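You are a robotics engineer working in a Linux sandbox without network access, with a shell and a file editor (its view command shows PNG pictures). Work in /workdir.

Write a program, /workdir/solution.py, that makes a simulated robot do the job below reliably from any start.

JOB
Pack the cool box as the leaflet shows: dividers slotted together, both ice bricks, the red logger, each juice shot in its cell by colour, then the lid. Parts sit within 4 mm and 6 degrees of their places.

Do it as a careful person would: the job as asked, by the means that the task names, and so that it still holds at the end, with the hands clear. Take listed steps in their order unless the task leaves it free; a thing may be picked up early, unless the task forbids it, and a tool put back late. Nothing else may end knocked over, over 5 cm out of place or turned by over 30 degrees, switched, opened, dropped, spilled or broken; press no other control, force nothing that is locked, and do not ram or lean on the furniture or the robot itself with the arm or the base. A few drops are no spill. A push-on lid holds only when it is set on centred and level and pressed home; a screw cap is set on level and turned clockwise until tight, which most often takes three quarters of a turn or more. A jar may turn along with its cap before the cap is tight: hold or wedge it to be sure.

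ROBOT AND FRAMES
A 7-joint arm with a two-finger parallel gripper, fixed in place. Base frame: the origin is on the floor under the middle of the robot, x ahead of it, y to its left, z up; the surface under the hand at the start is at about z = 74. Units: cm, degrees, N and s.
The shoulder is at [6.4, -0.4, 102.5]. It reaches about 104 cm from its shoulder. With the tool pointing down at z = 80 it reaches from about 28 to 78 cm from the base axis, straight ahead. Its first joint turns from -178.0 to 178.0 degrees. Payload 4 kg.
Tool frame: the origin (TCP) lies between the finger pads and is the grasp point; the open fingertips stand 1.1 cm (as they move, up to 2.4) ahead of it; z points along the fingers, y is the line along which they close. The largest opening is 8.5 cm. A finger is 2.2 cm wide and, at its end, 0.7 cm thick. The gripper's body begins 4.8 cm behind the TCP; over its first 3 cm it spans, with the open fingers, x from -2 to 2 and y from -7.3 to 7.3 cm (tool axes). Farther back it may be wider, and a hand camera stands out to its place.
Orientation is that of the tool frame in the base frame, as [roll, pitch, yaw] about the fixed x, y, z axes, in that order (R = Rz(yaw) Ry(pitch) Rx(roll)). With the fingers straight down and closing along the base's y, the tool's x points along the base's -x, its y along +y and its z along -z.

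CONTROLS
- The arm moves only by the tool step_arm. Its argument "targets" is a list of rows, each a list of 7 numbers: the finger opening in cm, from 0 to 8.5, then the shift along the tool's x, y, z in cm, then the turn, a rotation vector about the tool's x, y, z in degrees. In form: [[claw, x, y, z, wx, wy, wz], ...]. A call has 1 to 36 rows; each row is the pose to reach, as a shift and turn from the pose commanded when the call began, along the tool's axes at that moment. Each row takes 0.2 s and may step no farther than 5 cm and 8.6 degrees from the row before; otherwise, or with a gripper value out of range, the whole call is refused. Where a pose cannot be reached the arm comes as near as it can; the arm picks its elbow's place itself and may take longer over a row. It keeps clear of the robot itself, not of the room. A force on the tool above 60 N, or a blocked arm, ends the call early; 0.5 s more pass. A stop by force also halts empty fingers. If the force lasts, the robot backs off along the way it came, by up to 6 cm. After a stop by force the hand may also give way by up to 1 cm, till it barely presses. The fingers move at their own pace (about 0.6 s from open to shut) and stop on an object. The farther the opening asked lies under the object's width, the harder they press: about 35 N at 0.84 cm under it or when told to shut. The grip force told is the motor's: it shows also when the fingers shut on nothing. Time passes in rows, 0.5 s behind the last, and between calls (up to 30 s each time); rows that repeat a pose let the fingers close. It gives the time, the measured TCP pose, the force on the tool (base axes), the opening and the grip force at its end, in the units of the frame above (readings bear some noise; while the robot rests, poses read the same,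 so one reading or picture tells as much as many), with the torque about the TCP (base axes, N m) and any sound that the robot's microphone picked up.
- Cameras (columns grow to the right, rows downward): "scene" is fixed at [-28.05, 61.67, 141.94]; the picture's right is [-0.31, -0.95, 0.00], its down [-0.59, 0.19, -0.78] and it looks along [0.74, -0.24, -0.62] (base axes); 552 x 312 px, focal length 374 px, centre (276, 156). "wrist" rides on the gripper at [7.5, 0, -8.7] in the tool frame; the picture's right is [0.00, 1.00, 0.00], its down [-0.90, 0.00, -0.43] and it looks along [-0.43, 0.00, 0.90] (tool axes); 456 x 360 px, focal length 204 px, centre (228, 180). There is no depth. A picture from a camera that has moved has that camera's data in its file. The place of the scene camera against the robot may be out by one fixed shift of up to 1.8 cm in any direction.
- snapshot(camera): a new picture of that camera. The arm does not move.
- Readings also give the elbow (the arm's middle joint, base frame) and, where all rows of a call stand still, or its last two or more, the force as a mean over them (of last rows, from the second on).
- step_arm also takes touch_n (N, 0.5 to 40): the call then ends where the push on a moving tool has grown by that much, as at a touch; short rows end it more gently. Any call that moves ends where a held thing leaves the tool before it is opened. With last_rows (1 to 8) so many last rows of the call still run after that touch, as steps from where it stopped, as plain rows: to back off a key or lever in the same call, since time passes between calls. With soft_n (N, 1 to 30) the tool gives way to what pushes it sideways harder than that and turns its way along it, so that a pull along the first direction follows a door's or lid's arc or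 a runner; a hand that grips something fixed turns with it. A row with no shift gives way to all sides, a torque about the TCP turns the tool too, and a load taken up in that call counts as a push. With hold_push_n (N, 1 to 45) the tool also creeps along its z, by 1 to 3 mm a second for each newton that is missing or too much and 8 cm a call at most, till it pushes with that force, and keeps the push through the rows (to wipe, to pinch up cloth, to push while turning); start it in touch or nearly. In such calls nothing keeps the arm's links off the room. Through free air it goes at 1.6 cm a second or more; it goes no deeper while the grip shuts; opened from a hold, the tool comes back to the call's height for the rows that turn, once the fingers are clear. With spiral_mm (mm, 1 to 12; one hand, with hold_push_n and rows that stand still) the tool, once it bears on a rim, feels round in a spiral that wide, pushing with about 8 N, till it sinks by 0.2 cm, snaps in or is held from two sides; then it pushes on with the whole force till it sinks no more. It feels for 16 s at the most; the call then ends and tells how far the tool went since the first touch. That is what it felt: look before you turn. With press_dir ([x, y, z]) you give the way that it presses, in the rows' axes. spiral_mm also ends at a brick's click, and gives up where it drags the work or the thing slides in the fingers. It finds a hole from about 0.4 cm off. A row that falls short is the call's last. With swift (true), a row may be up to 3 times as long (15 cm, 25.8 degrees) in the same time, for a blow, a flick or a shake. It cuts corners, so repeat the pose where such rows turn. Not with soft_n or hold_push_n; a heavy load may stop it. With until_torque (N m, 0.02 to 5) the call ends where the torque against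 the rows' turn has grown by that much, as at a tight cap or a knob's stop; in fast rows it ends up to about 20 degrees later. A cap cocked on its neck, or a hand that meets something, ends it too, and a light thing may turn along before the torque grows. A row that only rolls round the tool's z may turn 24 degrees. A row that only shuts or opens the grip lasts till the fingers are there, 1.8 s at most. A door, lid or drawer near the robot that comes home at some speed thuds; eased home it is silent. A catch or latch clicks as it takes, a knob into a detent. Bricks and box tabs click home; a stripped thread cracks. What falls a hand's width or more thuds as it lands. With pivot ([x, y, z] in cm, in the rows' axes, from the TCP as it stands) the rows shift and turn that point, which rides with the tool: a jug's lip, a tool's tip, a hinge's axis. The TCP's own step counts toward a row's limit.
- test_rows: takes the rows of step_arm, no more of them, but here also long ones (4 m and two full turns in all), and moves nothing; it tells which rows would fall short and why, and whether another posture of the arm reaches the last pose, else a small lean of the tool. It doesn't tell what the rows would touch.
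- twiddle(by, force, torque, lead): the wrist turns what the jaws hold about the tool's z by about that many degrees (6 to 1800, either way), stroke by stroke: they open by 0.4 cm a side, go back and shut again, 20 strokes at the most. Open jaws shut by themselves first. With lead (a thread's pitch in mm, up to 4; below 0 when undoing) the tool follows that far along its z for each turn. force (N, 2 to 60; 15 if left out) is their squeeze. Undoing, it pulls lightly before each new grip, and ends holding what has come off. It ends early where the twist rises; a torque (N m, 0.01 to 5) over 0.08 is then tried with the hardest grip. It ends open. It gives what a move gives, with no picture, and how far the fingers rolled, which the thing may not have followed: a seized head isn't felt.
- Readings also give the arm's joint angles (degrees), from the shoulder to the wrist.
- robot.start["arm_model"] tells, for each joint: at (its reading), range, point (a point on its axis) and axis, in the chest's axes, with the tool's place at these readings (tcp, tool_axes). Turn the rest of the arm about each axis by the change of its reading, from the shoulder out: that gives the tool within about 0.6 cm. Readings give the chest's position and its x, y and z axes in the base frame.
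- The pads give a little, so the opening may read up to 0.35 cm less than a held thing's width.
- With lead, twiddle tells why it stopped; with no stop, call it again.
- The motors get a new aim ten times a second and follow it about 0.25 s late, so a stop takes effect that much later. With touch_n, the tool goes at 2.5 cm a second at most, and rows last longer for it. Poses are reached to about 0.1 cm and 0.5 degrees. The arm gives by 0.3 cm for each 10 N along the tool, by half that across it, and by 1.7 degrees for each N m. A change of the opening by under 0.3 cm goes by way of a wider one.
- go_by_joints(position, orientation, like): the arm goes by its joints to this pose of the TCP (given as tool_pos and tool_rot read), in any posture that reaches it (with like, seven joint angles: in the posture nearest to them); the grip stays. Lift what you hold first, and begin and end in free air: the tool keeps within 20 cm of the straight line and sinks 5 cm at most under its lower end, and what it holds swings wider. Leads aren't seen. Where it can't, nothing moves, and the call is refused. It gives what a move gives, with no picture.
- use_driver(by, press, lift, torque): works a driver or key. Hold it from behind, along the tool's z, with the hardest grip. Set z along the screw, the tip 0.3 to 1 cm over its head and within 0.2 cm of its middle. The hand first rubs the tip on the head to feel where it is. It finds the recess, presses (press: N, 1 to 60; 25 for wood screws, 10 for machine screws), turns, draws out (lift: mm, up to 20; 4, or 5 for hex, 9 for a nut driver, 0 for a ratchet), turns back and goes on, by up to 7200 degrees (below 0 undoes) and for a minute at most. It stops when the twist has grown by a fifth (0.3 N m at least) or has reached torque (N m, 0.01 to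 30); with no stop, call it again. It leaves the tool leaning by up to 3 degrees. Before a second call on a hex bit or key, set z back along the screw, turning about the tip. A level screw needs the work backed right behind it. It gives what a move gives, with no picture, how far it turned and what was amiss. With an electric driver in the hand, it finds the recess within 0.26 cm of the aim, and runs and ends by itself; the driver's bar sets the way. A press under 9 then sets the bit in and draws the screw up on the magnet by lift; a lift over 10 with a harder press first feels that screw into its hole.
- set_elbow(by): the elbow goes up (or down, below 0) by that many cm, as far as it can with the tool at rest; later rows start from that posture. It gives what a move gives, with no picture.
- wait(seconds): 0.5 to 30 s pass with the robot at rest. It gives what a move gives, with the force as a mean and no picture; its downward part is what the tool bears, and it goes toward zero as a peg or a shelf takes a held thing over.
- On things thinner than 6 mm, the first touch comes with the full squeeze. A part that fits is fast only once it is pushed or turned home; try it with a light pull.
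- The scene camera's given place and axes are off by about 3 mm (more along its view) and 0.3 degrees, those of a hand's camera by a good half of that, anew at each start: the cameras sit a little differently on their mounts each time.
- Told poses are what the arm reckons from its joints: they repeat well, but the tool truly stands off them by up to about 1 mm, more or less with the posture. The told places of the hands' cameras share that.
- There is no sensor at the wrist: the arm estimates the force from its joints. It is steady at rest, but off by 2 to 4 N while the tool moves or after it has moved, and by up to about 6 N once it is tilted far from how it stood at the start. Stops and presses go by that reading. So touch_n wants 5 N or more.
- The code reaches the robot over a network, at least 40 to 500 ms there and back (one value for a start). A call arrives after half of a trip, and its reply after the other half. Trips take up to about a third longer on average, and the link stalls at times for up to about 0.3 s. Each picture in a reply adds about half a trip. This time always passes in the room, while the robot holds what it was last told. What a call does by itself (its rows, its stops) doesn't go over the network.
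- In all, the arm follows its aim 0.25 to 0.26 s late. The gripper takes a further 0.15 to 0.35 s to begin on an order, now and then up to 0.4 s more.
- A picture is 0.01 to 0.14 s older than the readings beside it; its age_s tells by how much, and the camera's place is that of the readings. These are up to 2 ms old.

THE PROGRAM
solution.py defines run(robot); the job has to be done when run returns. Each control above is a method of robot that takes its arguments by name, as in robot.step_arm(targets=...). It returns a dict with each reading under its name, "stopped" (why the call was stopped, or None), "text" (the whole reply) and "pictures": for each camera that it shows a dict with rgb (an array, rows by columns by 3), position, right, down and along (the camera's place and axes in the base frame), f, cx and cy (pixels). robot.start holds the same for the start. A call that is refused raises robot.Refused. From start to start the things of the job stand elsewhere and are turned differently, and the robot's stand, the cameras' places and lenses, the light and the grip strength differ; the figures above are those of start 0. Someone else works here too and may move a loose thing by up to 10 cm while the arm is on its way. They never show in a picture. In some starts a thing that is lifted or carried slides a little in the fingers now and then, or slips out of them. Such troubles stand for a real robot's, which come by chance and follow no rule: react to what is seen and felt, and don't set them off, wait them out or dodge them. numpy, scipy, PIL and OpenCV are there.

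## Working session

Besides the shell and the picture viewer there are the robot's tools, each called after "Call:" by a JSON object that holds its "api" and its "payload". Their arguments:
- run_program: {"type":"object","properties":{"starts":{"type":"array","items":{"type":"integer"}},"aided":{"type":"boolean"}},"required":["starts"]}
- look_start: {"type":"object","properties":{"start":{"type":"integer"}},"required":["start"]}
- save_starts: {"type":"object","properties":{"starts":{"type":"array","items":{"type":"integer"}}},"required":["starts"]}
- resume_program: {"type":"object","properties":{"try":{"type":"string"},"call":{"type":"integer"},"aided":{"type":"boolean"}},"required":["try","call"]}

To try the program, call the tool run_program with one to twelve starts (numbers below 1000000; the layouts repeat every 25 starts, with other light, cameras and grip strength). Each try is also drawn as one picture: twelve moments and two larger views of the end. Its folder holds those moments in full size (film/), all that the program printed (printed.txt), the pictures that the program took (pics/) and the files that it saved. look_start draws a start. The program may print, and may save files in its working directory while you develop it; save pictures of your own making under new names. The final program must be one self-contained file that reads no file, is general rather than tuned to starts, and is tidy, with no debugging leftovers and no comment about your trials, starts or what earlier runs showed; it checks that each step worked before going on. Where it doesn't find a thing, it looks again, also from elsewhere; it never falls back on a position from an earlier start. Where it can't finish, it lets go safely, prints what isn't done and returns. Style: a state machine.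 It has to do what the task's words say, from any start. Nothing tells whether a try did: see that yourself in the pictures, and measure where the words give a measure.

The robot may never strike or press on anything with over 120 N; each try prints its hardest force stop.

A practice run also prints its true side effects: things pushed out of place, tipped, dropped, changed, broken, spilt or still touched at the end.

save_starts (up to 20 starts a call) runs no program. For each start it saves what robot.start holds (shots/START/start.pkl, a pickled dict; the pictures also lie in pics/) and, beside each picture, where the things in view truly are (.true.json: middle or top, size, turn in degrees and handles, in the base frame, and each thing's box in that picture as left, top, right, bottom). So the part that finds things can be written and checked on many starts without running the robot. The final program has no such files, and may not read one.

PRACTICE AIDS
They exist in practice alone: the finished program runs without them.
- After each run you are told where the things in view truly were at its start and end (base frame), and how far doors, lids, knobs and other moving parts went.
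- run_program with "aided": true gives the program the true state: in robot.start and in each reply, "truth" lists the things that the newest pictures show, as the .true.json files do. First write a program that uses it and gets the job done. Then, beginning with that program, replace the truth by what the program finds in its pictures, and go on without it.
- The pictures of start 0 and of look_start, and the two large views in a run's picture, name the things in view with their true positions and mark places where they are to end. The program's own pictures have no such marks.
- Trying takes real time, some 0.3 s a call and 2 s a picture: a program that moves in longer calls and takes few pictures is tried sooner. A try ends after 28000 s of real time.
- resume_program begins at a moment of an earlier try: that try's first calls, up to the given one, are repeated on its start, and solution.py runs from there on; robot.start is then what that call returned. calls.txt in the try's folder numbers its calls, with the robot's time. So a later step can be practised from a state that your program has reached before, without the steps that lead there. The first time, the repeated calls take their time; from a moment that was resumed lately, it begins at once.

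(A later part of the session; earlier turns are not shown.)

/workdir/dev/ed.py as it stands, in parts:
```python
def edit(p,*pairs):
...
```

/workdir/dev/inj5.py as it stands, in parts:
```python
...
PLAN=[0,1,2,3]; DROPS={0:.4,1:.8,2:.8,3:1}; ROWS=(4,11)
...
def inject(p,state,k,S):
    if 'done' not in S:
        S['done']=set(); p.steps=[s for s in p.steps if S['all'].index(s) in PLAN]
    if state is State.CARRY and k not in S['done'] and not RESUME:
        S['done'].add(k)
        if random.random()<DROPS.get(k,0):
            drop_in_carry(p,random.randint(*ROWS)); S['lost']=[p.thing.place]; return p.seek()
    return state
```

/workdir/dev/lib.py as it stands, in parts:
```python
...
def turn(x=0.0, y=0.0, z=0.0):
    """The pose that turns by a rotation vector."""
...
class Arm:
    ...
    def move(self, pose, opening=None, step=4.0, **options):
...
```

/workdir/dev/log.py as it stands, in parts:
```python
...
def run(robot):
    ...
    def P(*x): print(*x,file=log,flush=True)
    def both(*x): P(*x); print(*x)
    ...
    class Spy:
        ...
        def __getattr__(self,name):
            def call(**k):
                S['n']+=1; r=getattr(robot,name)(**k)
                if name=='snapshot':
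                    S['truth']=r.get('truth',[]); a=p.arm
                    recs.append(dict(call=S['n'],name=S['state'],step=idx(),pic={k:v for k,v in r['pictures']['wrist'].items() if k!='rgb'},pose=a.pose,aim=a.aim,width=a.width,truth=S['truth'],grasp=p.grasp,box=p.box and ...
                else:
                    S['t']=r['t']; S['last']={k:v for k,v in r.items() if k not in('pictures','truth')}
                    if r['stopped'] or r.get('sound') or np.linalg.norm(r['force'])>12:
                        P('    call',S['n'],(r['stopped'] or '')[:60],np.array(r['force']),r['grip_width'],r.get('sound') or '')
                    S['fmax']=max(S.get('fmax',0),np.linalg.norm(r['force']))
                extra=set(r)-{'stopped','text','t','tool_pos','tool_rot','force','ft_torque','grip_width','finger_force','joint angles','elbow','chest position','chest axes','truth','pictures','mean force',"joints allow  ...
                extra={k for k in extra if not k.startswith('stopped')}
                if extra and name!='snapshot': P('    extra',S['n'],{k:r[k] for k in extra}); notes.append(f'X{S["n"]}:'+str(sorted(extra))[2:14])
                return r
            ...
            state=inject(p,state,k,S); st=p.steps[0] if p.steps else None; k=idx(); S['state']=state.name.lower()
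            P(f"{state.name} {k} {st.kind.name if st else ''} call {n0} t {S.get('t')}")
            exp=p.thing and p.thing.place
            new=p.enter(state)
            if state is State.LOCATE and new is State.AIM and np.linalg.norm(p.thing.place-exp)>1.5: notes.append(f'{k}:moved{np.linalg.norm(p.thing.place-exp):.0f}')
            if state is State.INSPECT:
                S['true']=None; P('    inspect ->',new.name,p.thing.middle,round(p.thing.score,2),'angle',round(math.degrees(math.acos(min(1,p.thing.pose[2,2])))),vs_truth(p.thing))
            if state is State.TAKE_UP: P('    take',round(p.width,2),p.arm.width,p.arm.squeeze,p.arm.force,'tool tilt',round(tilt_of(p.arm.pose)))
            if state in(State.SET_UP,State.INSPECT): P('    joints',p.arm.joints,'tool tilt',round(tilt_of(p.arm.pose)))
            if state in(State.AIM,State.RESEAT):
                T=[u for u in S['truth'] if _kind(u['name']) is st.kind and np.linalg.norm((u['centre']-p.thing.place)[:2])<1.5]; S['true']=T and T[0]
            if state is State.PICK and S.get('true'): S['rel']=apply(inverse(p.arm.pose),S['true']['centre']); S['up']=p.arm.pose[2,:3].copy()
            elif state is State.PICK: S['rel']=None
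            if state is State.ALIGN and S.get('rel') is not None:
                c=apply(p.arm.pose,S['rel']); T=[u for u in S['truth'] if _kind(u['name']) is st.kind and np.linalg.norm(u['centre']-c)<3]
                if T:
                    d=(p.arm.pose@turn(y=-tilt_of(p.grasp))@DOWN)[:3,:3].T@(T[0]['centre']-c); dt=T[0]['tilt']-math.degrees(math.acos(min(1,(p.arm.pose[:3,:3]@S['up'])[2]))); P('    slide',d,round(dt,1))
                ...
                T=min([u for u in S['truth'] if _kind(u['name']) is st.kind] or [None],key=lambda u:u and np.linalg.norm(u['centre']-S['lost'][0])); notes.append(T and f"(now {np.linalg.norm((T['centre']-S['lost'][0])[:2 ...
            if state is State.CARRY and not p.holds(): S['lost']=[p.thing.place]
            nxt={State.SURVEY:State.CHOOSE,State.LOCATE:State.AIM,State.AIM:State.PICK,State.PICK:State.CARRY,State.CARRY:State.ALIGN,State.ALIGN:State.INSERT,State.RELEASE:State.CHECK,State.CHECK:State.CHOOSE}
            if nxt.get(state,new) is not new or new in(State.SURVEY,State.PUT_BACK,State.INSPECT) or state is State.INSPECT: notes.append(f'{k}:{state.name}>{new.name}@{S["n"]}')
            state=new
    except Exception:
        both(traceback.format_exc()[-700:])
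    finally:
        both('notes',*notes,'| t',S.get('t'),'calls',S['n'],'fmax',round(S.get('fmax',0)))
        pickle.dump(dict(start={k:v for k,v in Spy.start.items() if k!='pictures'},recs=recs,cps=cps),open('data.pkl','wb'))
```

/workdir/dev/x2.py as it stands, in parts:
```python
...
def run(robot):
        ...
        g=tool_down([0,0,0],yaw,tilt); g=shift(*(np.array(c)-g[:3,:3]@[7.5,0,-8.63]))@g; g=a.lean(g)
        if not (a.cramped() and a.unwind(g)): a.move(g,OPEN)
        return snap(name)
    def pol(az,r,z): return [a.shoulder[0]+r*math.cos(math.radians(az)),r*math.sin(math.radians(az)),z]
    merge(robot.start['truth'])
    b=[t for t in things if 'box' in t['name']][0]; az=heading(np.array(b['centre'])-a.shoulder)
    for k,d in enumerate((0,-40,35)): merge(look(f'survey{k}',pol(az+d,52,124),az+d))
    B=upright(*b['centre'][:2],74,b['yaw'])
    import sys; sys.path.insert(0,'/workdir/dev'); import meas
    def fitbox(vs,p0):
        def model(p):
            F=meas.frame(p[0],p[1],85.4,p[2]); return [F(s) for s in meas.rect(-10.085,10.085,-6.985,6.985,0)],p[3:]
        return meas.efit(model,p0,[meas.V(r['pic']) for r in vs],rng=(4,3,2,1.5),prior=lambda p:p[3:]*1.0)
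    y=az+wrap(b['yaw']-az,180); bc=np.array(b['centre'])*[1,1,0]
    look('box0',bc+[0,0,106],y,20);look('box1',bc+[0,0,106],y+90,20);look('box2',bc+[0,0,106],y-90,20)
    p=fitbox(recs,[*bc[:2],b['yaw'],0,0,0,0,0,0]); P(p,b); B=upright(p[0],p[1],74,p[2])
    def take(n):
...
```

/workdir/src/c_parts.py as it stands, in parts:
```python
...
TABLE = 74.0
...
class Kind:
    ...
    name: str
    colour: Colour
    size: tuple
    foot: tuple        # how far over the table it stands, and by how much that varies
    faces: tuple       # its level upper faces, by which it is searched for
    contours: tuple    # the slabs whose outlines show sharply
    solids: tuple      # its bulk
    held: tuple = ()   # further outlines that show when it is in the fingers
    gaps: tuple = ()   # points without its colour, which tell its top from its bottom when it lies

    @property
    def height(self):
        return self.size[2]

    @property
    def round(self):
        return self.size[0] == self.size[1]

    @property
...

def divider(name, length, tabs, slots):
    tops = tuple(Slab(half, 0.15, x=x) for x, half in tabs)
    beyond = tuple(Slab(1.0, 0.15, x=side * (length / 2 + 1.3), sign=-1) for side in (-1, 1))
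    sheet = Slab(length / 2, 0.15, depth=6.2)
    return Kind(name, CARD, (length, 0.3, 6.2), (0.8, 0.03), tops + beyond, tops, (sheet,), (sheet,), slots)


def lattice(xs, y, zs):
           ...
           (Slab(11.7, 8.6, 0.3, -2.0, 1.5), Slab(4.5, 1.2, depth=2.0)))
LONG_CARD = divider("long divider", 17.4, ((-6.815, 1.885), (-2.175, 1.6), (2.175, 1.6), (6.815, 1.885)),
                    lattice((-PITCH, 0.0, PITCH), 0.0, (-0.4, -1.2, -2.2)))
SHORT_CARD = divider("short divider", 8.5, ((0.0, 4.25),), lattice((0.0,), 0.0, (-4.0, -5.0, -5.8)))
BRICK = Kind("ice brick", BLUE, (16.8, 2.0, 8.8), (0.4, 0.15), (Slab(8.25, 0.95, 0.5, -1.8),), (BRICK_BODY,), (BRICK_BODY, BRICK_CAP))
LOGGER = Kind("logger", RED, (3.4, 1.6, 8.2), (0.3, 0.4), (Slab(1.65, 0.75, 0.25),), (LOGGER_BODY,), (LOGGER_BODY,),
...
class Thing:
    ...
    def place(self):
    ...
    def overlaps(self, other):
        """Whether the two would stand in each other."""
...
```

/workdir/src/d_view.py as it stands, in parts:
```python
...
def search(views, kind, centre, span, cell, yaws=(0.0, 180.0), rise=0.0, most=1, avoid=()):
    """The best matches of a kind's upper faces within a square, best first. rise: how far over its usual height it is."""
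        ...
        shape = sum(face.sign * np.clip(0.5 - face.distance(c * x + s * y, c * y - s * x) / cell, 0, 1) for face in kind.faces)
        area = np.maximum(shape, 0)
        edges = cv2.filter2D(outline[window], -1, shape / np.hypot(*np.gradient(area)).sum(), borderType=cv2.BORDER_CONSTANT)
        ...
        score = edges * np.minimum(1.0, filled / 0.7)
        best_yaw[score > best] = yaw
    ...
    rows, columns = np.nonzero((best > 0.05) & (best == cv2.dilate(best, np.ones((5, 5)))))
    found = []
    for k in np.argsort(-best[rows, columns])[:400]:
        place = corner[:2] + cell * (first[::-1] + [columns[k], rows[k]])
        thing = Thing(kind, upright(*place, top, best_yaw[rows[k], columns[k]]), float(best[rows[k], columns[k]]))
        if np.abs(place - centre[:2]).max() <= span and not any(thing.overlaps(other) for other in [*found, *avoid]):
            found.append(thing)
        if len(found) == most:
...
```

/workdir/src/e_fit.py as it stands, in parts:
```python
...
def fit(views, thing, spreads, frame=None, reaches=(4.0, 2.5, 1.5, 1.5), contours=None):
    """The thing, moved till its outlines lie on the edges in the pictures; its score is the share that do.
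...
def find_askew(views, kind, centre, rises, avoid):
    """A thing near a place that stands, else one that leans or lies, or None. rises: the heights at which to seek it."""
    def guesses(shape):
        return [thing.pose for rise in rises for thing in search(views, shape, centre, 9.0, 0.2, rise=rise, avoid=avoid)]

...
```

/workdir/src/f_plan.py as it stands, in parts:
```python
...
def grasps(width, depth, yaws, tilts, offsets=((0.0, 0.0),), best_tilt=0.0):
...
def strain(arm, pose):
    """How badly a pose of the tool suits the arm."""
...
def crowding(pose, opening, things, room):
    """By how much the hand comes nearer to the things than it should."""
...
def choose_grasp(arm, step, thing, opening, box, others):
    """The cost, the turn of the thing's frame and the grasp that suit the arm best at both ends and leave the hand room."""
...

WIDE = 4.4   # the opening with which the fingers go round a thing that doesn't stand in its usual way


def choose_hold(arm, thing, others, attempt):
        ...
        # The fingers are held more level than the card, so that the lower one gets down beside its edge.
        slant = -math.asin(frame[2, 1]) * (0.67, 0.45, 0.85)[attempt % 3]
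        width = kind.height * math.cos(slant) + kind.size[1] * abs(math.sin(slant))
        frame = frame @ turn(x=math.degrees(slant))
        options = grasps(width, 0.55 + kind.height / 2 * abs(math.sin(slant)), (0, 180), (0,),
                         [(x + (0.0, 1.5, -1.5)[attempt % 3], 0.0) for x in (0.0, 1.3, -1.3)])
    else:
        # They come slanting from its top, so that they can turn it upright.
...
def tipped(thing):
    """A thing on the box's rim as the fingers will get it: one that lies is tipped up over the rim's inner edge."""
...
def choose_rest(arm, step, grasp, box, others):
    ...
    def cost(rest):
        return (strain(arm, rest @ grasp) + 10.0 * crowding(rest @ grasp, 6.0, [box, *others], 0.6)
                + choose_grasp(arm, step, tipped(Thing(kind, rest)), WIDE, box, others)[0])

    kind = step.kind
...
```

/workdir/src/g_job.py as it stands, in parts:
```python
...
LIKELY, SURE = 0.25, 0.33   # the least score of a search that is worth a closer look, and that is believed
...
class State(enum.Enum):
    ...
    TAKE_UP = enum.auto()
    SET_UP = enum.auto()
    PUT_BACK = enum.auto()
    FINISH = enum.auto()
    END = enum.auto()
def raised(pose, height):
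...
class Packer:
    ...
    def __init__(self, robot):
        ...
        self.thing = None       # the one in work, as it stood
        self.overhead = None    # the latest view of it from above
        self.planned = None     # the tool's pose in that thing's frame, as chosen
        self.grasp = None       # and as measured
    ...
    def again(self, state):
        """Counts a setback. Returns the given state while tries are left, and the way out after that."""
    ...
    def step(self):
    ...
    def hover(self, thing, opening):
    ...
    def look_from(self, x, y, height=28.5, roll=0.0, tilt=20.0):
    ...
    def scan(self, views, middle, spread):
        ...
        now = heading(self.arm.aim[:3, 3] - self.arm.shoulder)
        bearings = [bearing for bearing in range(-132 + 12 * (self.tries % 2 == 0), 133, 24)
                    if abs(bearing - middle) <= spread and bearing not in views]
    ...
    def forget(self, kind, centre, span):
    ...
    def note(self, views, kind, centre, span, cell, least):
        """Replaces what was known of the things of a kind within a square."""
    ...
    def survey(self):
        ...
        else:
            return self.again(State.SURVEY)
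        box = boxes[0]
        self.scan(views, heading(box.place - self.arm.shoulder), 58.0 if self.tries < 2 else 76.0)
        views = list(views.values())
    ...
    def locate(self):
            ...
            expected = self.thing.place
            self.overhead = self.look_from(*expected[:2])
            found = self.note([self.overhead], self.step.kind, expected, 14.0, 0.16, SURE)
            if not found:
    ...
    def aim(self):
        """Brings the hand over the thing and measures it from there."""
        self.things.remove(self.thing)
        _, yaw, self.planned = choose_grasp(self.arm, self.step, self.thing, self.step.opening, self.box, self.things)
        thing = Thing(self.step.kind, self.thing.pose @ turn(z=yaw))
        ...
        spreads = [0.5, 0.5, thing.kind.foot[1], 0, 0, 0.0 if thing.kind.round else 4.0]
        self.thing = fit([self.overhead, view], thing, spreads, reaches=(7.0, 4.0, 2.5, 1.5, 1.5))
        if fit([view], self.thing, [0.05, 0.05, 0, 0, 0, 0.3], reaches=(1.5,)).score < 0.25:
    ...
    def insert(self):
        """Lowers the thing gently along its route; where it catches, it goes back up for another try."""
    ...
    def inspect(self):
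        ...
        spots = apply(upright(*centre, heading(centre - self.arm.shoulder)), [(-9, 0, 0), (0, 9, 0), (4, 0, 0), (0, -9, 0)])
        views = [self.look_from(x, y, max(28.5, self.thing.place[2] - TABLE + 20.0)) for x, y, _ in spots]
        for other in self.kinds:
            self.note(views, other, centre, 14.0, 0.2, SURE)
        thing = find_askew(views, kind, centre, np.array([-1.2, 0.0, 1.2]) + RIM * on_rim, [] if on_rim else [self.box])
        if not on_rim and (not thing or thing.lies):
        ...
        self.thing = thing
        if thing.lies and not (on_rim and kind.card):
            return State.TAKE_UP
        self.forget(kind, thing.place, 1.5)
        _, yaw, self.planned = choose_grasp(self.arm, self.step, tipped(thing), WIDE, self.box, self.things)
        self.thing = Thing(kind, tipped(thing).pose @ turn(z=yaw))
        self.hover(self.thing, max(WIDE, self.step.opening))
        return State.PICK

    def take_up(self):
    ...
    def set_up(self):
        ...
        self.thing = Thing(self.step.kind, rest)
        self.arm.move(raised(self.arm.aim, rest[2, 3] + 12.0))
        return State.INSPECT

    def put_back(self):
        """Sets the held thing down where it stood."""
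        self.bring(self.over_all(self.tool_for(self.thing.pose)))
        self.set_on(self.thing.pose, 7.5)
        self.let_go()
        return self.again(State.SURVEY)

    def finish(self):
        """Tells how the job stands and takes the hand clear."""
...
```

View /workdir/runs/029_start201/film.png

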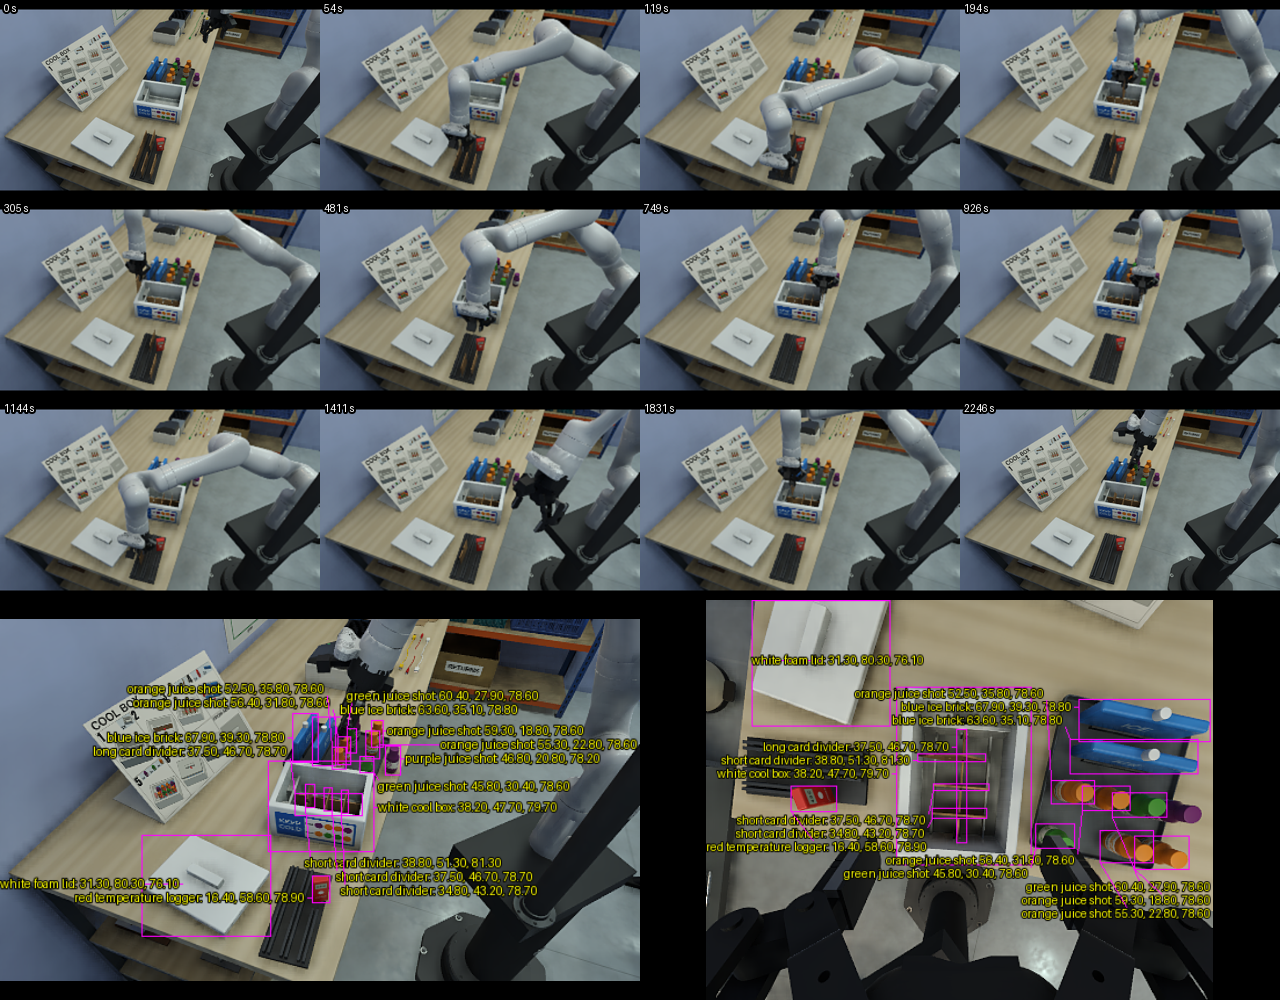

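```bash
cd /workdir && cat > /tmp/e5.py <<'EOF'
import sys; sys.path.insert(0,'/workdir/dev')
from ed import edit
edit('src/c_parts.py','''    gaps: tuple = ()   # points without its colour, which tell its top from its bottom when it lies
''','''    gaps: tuple = ()   # points without its colour, which tell its top from its bottom when it lies
    double: "Kind" = None   # a kind that can be mistaken for it
''','def divider(name, length, tabs, slots):','def divider(name, length, tabs, slots, double=None):',
'(sheet,), (sheet,), slots)','(sheet,), (sheet,), slots, double)',
'''SHORT_CARD = divider("short divider", 8.5, ((0.0, 4.25),), lattice((0.0,), 0.0, (-4.0, -5.0, -5.8)))
''','',
'LONG_CARD = divider(','''SHORT_CARD = divider("short divider", 8.5, ((0.0, 4.25),), lattice((0.0,), 0.0, (-4.0, -5.0, -5.8)))
LONG_CARD = divider(''','(-0.4, -1.2, -2.2)))','(-0.4, -1.2, -2.2)), SHORT_CARD)')
edit('src/d_view.py','''    found = []
    for k in''','''    doubles = search(views, kind.double, centre, span, cell, yaws, rise, most=5) if kind.double else []
    found = []
    for k in''','''        if np.abs(place - centre[:2]).max() <= span and not any(thing.overlaps(other) for other in [*found, *avoid]):
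''','''        rivals = [*found, *avoid, *(double for double in doubles if double.score > thing.score + 0.05)]
        if np.abs(place - centre[:2]).max() <= span and not any(map(thing.overlaps, rivals)):
''')
edit('src/e_fit.py','centre, 9.0, 0.2, rise=rise','centre, 11.0, 0.2, rise=rise')
edit('src/f_plan.py','''WIDE = 4.4   # the opening with which the fingers go round a thing that doesn't stand in its usual way
''','''WIDE = 4.4   # the opening with which the fingers go round the edge of a divider that lies on the rim
''','(0.67, 0.45, 0.85)[attempt % 3]','(0.67, 0.45, 0.85)[attempt // 3 % 3]',
'''        options = grasps(width, 0.55 + kind.height / 2 * abs(math.sin(slant)), (0, 180), (0,),
                         [(x + (0.0, 1.5, -1.5)[attempt % 3], 0.0) for x in (0.0, 1.3, -1.3)])
''','''        along = (attempt % 3 - 1) * (kind.size[0] / 2 - 1.8)
        options = grasps(width, 0.55 + kind.height / 2 * abs(math.sin(slant)), (0, 180), (0,), ((along, 0.0),))
''',
'''        return (strain(arm, rest @ grasp) + 10.0 * crowding(rest @ grasp, 6.0, [box, *others], 0.6)
                + choose_grasp(arm, step, tipped(Thing(kind, rest)), WIDE, box, others)[0])
''','''        return (strain(arm, rest @ grasp) + 10.0 * crowding(rest @ grasp, 6.0, [box, *others], 0.6)
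                + choose_grasp(arm, step, tipped(Thing(kind, rest)), WIDE, box, others)[0])
''')
edit('src/g_job.py','range(-132 + 12 * (self.tries % 2 == 0), 133, 24)','range(-96 + 12 * (self.tries % 2), 97, 24)',
'''        self.overhead = None    # the latest view of it from above
''','''        self.views = []         # the latest views of it
''',
'''            self.overhead = self.look_from(*expected[:2])
            found = self.note([self.overhead], self.step.kind''','''            self.views = [self.look_from(*expected[:2])]
            found = self.note(self.views, self.step.kind''',
'        self.things.remove(self.thing)\n','        self.forget(self.step.kind, self.thing.place, 1.5)\n',
'fit([self.overhead, view]','fit([*self.views, view]',
'''        views = [self.look_from(x, y, max(28.5, self.thing.place[2] - TABLE + 20.0)) for x, y, _ in spots]
        for other in self.kinds:
            self.note(views, other, centre, 14.0, 0.2, SURE)
        thing = find_askew(views, kind,''','''        self.views = [self.look_from(x, y, max(28.5, self.thing.place[2] - TABLE + 20.0)) for x, y, _ in spots]
        for other in self.kinds:
            self.note(self.views, other, centre, 14.0, 0.2, SURE)
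        thing = find_askew(self.views, kind,''',
'''        if thing.lies and not (on_rim and kind.card):
            return State.TAKE_UP
        self.forget(kind, thing.place, 1.5)
        _, yaw, self.planned = choose_grasp(self.arm, self.step, tipped(thing), WIDE, self.box, self.things)
        self.thing = Thing(kind, tipped(thing).pose @ turn(z=yaw))
        self.hover(self.thing, max(WIDE, self.step.opening))
        return State.PICK
''','''        if not thing.lies:
            return State.AIM
        return State.SIDLE if on_rim and kind.card else State.TAKE_UP
''',
'''        self.arm.move(raised(self.arm.aim, rest[2, 3] + 12.0))
        return State.INSPECT
''','''        self.arm.move(raised(self.arm.aim, rest[2, 3] + 12.0))
        return State.INSPECT

    def sidle(self):
        """Brings the hand from the side to the top edge of a divider that lies on the rim."""
        thing = tipped(self.thing)
        _, yaw, self.planned = choose_grasp(self.arm, self.step, thing, WIDE, self.box, self.things)
        self.thing = Thing(thing.kind, thing.pose @ turn(z=yaw))
        self.hover(self.thing, WIDE)
        return State.PICK
''','''    SET_UP = enum.auto()
''','''    SET_UP = enum.auto()
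    SIDLE = enum.auto()
''','''        return self.again(State.SURVEY)

    def finish''','''        self.tries += 3
        return self.again(State.SURVEY)

    def finish''')
edit('dev/inj5.py',"S['done']=set(); p.steps=[s for s in p.steps if S['all'].index(s) in PLAN]","S['done']=set()\n    while state is State.CHOOSE and p.steps and S['all'].index(p.step) not in PLAN: p.steps.pop(0)\n    if p.steps: k=S['all'].index(p.step)")
edit('dev/log.py',"extra={k for k in extra if not k.startswith('stopped')}","extra={k for k in extra if not k.startswith('stop')}",
"both('notes',*notes,","both('notes',*[n for n in notes if 'slid0' not in n][:45],",
"if state in(State.SET_UP,State.INSPECT): P(","if state in(State.SET_UP,State.SIDLE): P(")
EOF
python3 /tmp/e5.py && dev/smoke.sh log.py inj5.py
```

```text
16 steps
```

Call:
{"api": "run_program", "payload": {"starts": [221,207,205], "aided": true}}

```text
start 221: the program ran to its end; ended at 761 s after 389 calls; force stops 0; side effects: none; picture: runs/030_start221/film.png
truly, at the start (base frame, cm): white cool box middle [58.4, 4.2, 79.7], turned -10.0 degrees; white foam lid middle [67.8, 31.3, 76.1], turned -82.0 degrees; long card divider middle [46.6, 27.8, 77.9], turned -91.0 degrees; short card divider middle [43.1, 33.6, 77.9], turned -91.0 degrees; short card divider middle [42.9, 22.2, 77.9], turned -91.0 degrees; short card divider middle [39.5, 33.7, 77.9], turned -91.0 degrees; red temperature logger middle [40.2, 23.0, 78.9], turned 75.0 degrees; blue ice brick middle [59.8, -20.2, 78.8], turned -90.0 degrees; blue ice brick middle [65.8, -20.2, 78.8], turned -90.0 degrees; orange juice shot middle [52.4, -17.4, 78.6], turned -90.0 degrees; green juice shot middle [40.0, -0.3, 78.2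], turned -160.0 degrees; green juice shot middle [52.4, -23.0, 78.6], turned -16.0 degrees; orange juice shot middle [40.3, -33.7, 78.2], turned -17.0 degrees; purple juice shot middle [45.2, -17.4, 78.6], turned 58.0 degrees; orange juice shot middle [46.1, -25.1, 78.6], turned -40.0 degrees; orange juice shot middle [53.0, -10.5, 78.6], turned -102.0 degrees
truly, at the end (base frame, cm): white cool box middle [58.8, 4.0, 79.7], turned -10.0 degrees; white foam lid middle [67.8, 31.3, 76.1], turned -82.0 degrees; long card divider middle [60.1, 3.7, 78.7], turned 170.0 degrees; short card divider middle [60.1, 3.7, 78.7], turned -100.0 degrees; short card divider middle [64.5, 3.0, 78.7], turned -100.0 degrees; short card divider middle [50.2, 26.6, 75.6], turned -90.0 degrees; red temperature logger middle [41.8, 23.1, 78.9], turned 76.0 degrees; blue ice brick middle [59.8, -20.2, 78.8], turned -90.0 degrees; blue ice brick middle [65.8, -20.2, 78.8], turned -90.0 degrees; orange juice shot middle [52.4, -17.4, 78.6], turned -90.0 degrees; green juice shot middle [40.0, -0.3, 78.2], turned -160.0 degrees; green juice shot middle [52.4, -23.0, 78.6], turned -16.0 degrees; orange juice shot middle [40.3, -33.7, 78.2], turned -17.0 degrees; purple juice shot middle [45.2, -17.4, 78.6], turned 58.0 degrees; orange juice shot middle [46.1, -25.1, 78.6], turned -40.0 degrees; orange juice shot middle [53.0, -10.5, 78.6], turned -102.0 degrees
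Not done: short divider, ice brick, ice brick, logger, purple juice shot, orange juice shot, orange juice shot, purple juice shot, orange juice shot, green juice shot, green juice shot, orange juice shot, lid
notes X30:heard'] (now 9.4 off, tilt 14) 0:LOCATE>INSPECT@33 0:INSPECT>AIM@45 X97:heard'] 2:moved10 (now 12.0 off, tilt 0) 2:AIM>INSPECT@109 2:INSPECT>AIM@121 3:CHOOSE>SURVEY@140 3:CHOOSE>INSPECT@152 3:INSPECT>TAKE_UP@163 3:SET_UP>INSPECT@171 3:INSPECT>TAKE_UP@183 3:SET_UP>INSPECT@191 3:INSPECT>TAKE_UP@203 3:SET_UP>INSPECT@210 3:INSPECT>TAKE_UP@222 3:TAKE_UP>INSPECT@229 3:INSPECT>TAKE_UP@241 3:SET_UP>INSPECT@248 3:INSPECT>TAKE_UP@260 3:SET_UP>INSPECT@269 3:INSPECT>TAKE_UP@281 3:SET_UP>INSPECT@289 3:INSPECT>TAKE_UP@301 3:SET_UP>INSPECT@310 3:INSPECT>TAKE_UP@322 3:TAKE_UP>INSPECT@329 3:INSPECT>TAKE_UP@341 3:TAKE_UP>INSPECT@350 3:INSPECT>TAKE_UP@362 3:TAKE_UP>INSPECT@369 3:INSPECT>TAKE_UP@381 | t 761.0 calls 389 fmax 17

start 207: the program ran to its end; ended at 247 s after 118 calls; force stops 0; side effects: none; picture: runs/030_start207/film.png
truly, at the start (base frame, cm): white cool box middle [50.4, 42.0, 79.7], turned 51.0 degrees; white foam lid middle [34.1, 65.0, 76.1], turned 147.0 degrees; long card divider middle [21.1, 56.3, 77.9], turned -40.0 degrees; short card divider middle [14.4, 57.2, 77.9], turned -40.0 degrees; short card divider middle [23.2, 49.9, 77.9], turned -40.0 degrees; short card divider middle [12.1, 54.5, 77.9], turned -40.0 degrees; red temperature logger middle [34.4, 34.4, 78.1], turned -174.0 degrees; blue ice brick middle [66.1, 24.2, 78.8], turned -46.0 degrees; blue ice brick middle [70.4, 28.3, 78.8], turned -46.0 degrees; orange juice shot middle [58.9, 21.0, 78.6], turned -46.0 degrees; green juice shot middle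 [49.8, 20.0, 78.6], turned -9.0 degrees; green juice shot middle [64.4, 14.0, 78.6], turned -52.0 degrees; orange juice shot middle [77.8, 3.3, 78.2], turned -37.0 degrees; purple juice shot middle [53.7, 16.0, 78.6], turned 102.0 degrees; orange juice shot middle [57.6, 12.0, 78.6], turned 139.0 degrees; orange juice shot middle [55.0, 25.0, 78.6], turned 176.0 degrees
truly, at the end (base frame, cm): white cool box middle [50.2, 42.4, 79.7], turned 51.0 degrees; white foam lid middle [34.1, 65.0, 76.1], turned 147.0 degrees; long card divider middle [51.0, 43.4, 78.7], turned -129.0 degrees; short card divider middle [51.0, 43.5, 78.7], turned 141.0 degrees; short card divider middle [48.2, 40.0, 78.7], turned 141.0 degrees; short card divider middle [53.7, 46.9, 78.7], turned 141.0 degrees; red temperature logger middle [34.4, 34.4, 78.1], turned -174.0 degrees; blue ice brick middle [66.1, 24.2, 78.8], turned -46.0 degrees; blue ice brick middle [70.4, 28.3, 78.8], turned -46.0 degrees; orange juice shot middle [58.9, 21.0, 78.6], turned -46.0 degrees; green juice shot middle [49.8, 20.0, 78.6], turned -9.0 degrees; green juice shot middle [64.4, 14.0, 78.6], turned -52.0 degrees; orange juice shot middle [77.8, 3.3, 78.2], turned -37.0 degrees; purple juice shot middle [53.7, 16.0, 78.6], turned 102.0 degrees; orange juice shot middle [57.6, 12.0, 78.6], turned 139.0 degrees; orange juice shot middle [55.0, 25.0, 78.6], turned 176.0 degrees
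The cool box is packed and shut.
notes (now 0.1 off, tilt 0) | t 246.5 calls 118 fmax 3

start 205: the program ran to its end; ended at 314 s after 157 calls; force stops 0; side effects: none; picture: runs/030_start205/film.png
truly, at the start (base frame, cm): white cool box middle [48.8, 43.1, 79.7], turned -129.0 degrees; white foam lid middle [39.5, 69.7, 76.1], turned 50.0 degrees; long card divider middle [24.8, 58.8, 77.9], turned -45.0 degrees; short card divider middle [18.2, 60.2, 77.9], turned -45.0 degrees; short card divider middle [26.3, 52.2, 77.9], turned -45.0 degrees; short card divider middle [15.7, 57.7, 77.9], turned -45.0 degrees; red temperature logger middle [34.1, 46.7, 78.1], turned -102.0 degrees; blue ice brick middle [70.7, 28.0, 78.8], turned -45.0 degrees; blue ice brick middle [75.0, 32.2, 78.8], turned -45.0 degrees; orange juice shot middle [63.5, 24.7, 78.6], turned -45.0 degrees; green juice shot middle [54.4, 23.6, 78.6], turned -8.0 degrees; green juice shot middle [67.5, 20.8, 78.6], turned 29.0 degrees; orange juice shot middle [75.3, 6.2, 78.2], turned -61.0 degrees; purple juice shot middle [58.4, 19.7, 78.6], turned 103.0 degrees; orange juice shot middle [54.9, 12.7, 78.2], turned 98.0 degrees; orange juice shot middle [59.5, 28.7, 78.6], turned 177.0 degrees
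truly, at the end (base frame, cm): white cool box middle [48.6, 43.2, 79.7], turned -129.0 degrees; white foam lid middle [39.5, 69.7, 76.1], turned 50.0 degrees; long card divider middle [47.7, 42.2, 78.7], turned -129.0 degrees; short card divider middle [47.8, 42.2, 78.7], turned 141.0 degrees; short card divider middle [50.5, 45.7, 78.7], turned -39.0 degrees; short card divider middle [45.0, 38.8, 78.7], turned 142.0 degrees; red temperature logger middle [34.1, 46.7, 78.1], turned -102.0 degrees; blue ice brick middle [70.7, 28.0, 78.8], turned -45.0 degrees; blue ice brick middle [75.0, 32.2, 78.8], turned -45.0 degrees; orange juice shot middle [63.5, 24.7, 78.6], turned -45.0 degrees; green juice shot middle [54.4, 23.6, 78.6], turned -8.0 degrees; green juice shot middle [67.5, 20.8, 78.6], turned 29.0 degrees; orange juice shot middle [75.3, 6.2, 78.2], turned -61.0 degrees; purple juice shot middle [58.4, 19.7, 78.6], turned 103.0 degrees; orange juice shot middle [54.9, 12.7, 78.2], turned 98.0 degrees; orange juice shot middle [59.5, 28.7, 78.6], turned 177.0 degrees
The cool box is packed and shut.
notes X94:heard'] 3:moved6 (now 7.8 off, tilt 90) 3:PICK>INSPECT@109 3:INSPECT>TAKE_UP@121 3:SET_UP>INSPECT@132 3:INSPECT>SIDLE@140 | t 313.8 calls 157 fmax 5
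```

```bash
cd /workdir && awk '/^CHOOSE 3/{f=1} f' runs/030_start221/log.txt | grep -v "search\|fit \|joints\|^INSPECT\|^TAKE_UP\|^SET_UP\|^notes" | cut -c1-150 | sed -n 1,50p; echo; awk '/^TAKE_UP/{f=1} f' runs/030_start205/log.txt | grep -v "search\|fit " | cut -c1-150; python3 dev/sh.py 030_start221 '^(15[5-9]|16[0-3]):' 4 0.75 4
```

```text
CHOOSE 3 short divider call 140 t 264.2
SURVEY 3 short divider call 140 t 264.2
CHOOSE 3 short divider call 152 t 285.1
    inspect -> TAKE_UP [48.23 26.67 75.63] 0.94 angle 122 err[0.03 0.18 0.03] yaw0.0 tilt57.9/122
    call 168 stopped in row 30: the force on the tool changed by as much  [ 1.2 -1.  -0.1] 7.04 
    take 5.88 5.68 6.0 [1.  0.3 6.2] tool tilt 10
    call 171 stopped in row 4: the held thing left the tool; the commande [-0.2  0.4  1.2] 5.47 
    inspect -> TAKE_UP [48.33 26.62 75.61] 0.95 angle 122 err[-0.02  0.12 -0.01] yaw-0.1 tilt58.4/121
    call 188 stopped in row 30: the force on the tool changed by as much  [-0.7 -1.   1. ] 7.04 
    take 5.89 5.64 5.1 [ 0.3 -1.9  6. ] tool tilt 10
    call 191 stopped in row 3: the held thing left the tool; the commande [ 0.3  1.  -0.5] 5.92 
    inspect -> TAKE_UP [48.39 26.65 75.6 ] 0.95 angle 121 err[-0.05  0.1   0.04] yaw-0.2 tilt59.0/120
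    take 6.09 6.09 6.1 [ 1.7 -1.7  9.5] tool tilt 16
    call 210 stopped in row 4: the held thing left the tool; the commande [-0.8 -0.6 -1.6] 5.92 
    inspect -> TAKE_UP [48.28 26.56 75.62] 0.96 angle 122 err[0.04 0.08 0.03] yaw-0.2 tilt58.1/121
    call 227 stopped in row 30: the force on the tool changed by as much  [ 0.  -0.5  2.9] 7.24 
    take 6.08 7.24 0.1 [-0.2 -2.1 -0.7] tool tilt 16
    inspect -> TAKE_UP [48.57 26.56 75.51] 0.96 angle 119 err[0.04 0.09 0.02] yaw-0.1 tilt60.5/119
    call 247  [-1.5 -2.7 16.7] 6.05 
    take 6.1 6.05 14.7 [-1.5 -2.7 16.7] tool tilt 15
    call 248 stopped in row 4: the held thing left the tool; the commande [ 1.8 -0.4 -1.2] 6.05 
    inspect -> TAKE_UP [48.75 26.62 75.5 ] 0.96 angle 120 err[-0.02  0.11  0.  ] yaw0.4 tilt60.5/119
    call 265 stopped in row 31: the force on the tool changed by as much  [-0.5  0.4  1.8] 6.94 
    take 5.74 5.51 3.7 [-2.8 -0.4  6.3] tool tilt 5
    inspect -> TAKE_UP [48.81 26.6  75.49] 0.95 angle 120 err[-0.    0.09  0.06] yaw0.3 tilt60.5/119
    call 286 stopped in row 31: the force on the tool changed by as much  [ 0.4 -0.1  0.3] 6.83 
    take 5.74 5.51 3.7 [-4.3 -1.8  8.4] tool tilt 5
    inspect -> TAKE_UP [48.84 26.58 75.55] 0.95 angle 120 err[ 0.02  0.08 -0.02] yaw0.3 tilt60.2/119
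    call 306 stopped in row 31: the force on the tool changed by as much  [ 0.7 -2.1  0.1] 6.94 
    take 5.73 5.51 3.2 [-3.  -2.   7.9] tool tilt 5
    inspect -> TAKE_UP [48.94 26.62 75.54] 0.95 angle 121 err[-0.02  0.17  0.03] yaw-0.5 tilt59.4/120
    take 5.91 7.07 0.0 [-0.7 -0.8  0. ] tool tilt 9
    inspect -> TAKE_UP [49.25 26.54 75.55] 0.96 angle 120 err[-0.04  0.07 -0.01] yaw0.3 tilt59.9/119
    call 347 stopped in row 3: the held thing left the tool; the commande [ 0.6 -0.4  1.1] 5.85 
    take 5.92 7.04 0.1 [-0.9 -0.8 -0.1] tool tilt 9
    inspect -> TAKE_UP [49.6  26.55 75.56] 0.95 angle 120 err[0.05 0.12 0.07] yaw-0.5 tilt60.0/119
    take 5.92 7.07 0.1 [-0.8 -0.2  0.4] tool tilt 9
    inspect -> TAKE_UP [49.99 26.63 75.54] 0.95 angle 120 err[-0.03  0.06  0.02] yaw0.2 tilt60.3/119
    take 6.1 6.15 5.2 [1.3 0.  7.6] tool tilt 16
    call 388 stopped in row 3: the held thing left the tool; the commande [-1.  -1.2  0.3] 5.95 
FINISH 3 short divider call 388 t 758.5

TAKE_UP 3 short divider call 121 t 232.7
    take 6.2 6.19 3.6 [-0.5  0.2  1.9] tool tilt 2
SET_UP 3 short divider call 127 t 250.8
    joints [53.8 48.5  5.2 44.9 -4.6 86.8  1. ] tool tilt 1
INSPECT 3 short divider call 132 t 263.6
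    inspect -> SIDLE [42.74 48.   85.51] 0.9 angle 91 err[ 0.03 -0.01 -0.04] yaw0.1 tilt89.0/90
SIDLE 3 short divider call 140 t 272.4
    joints [ 87.8  83.2  33.5  20.8  28.1 106.4 -25.2] tool tilt 67
PICK 3 short divider call 141 t 279.9
    width 0.29 tilt 0 roll -29 lean 71.0
CARRY 3 short divider call 144 t 285.4
ALIGN 3 short divider call 145 t 291.0
    held err[0.04 0.33 0.06] yaw0.3 tilt0.3/1 w 0.29
INSERT 3 short divider call 146 t 291.0
    left 0.10 [-0.6  0.   4.7] lean 0.3
RELEASE 3 short divider call 149 t 301.7
CHECK 3 short divider call 151 t 304.7
    seen 3 [-0.04  0.08 -0.04] -0.6
    placed err[0.09 0.1  0.  ] yaw0.0 tilt0.0/0
CHOOSE 16  call 156 t 311.8
FINISH 16  call 156 t 311.8
notes X94:heard'] 3:moved6 (now 7.8 off, tilt 90) 3:PICK>INSPECT@109 3:INSPECT>TAKE_UP@121 3:SET_UP>INSPECT@132 3:INSPECT>SIDLE@140 | t 313.8 calls 15
```

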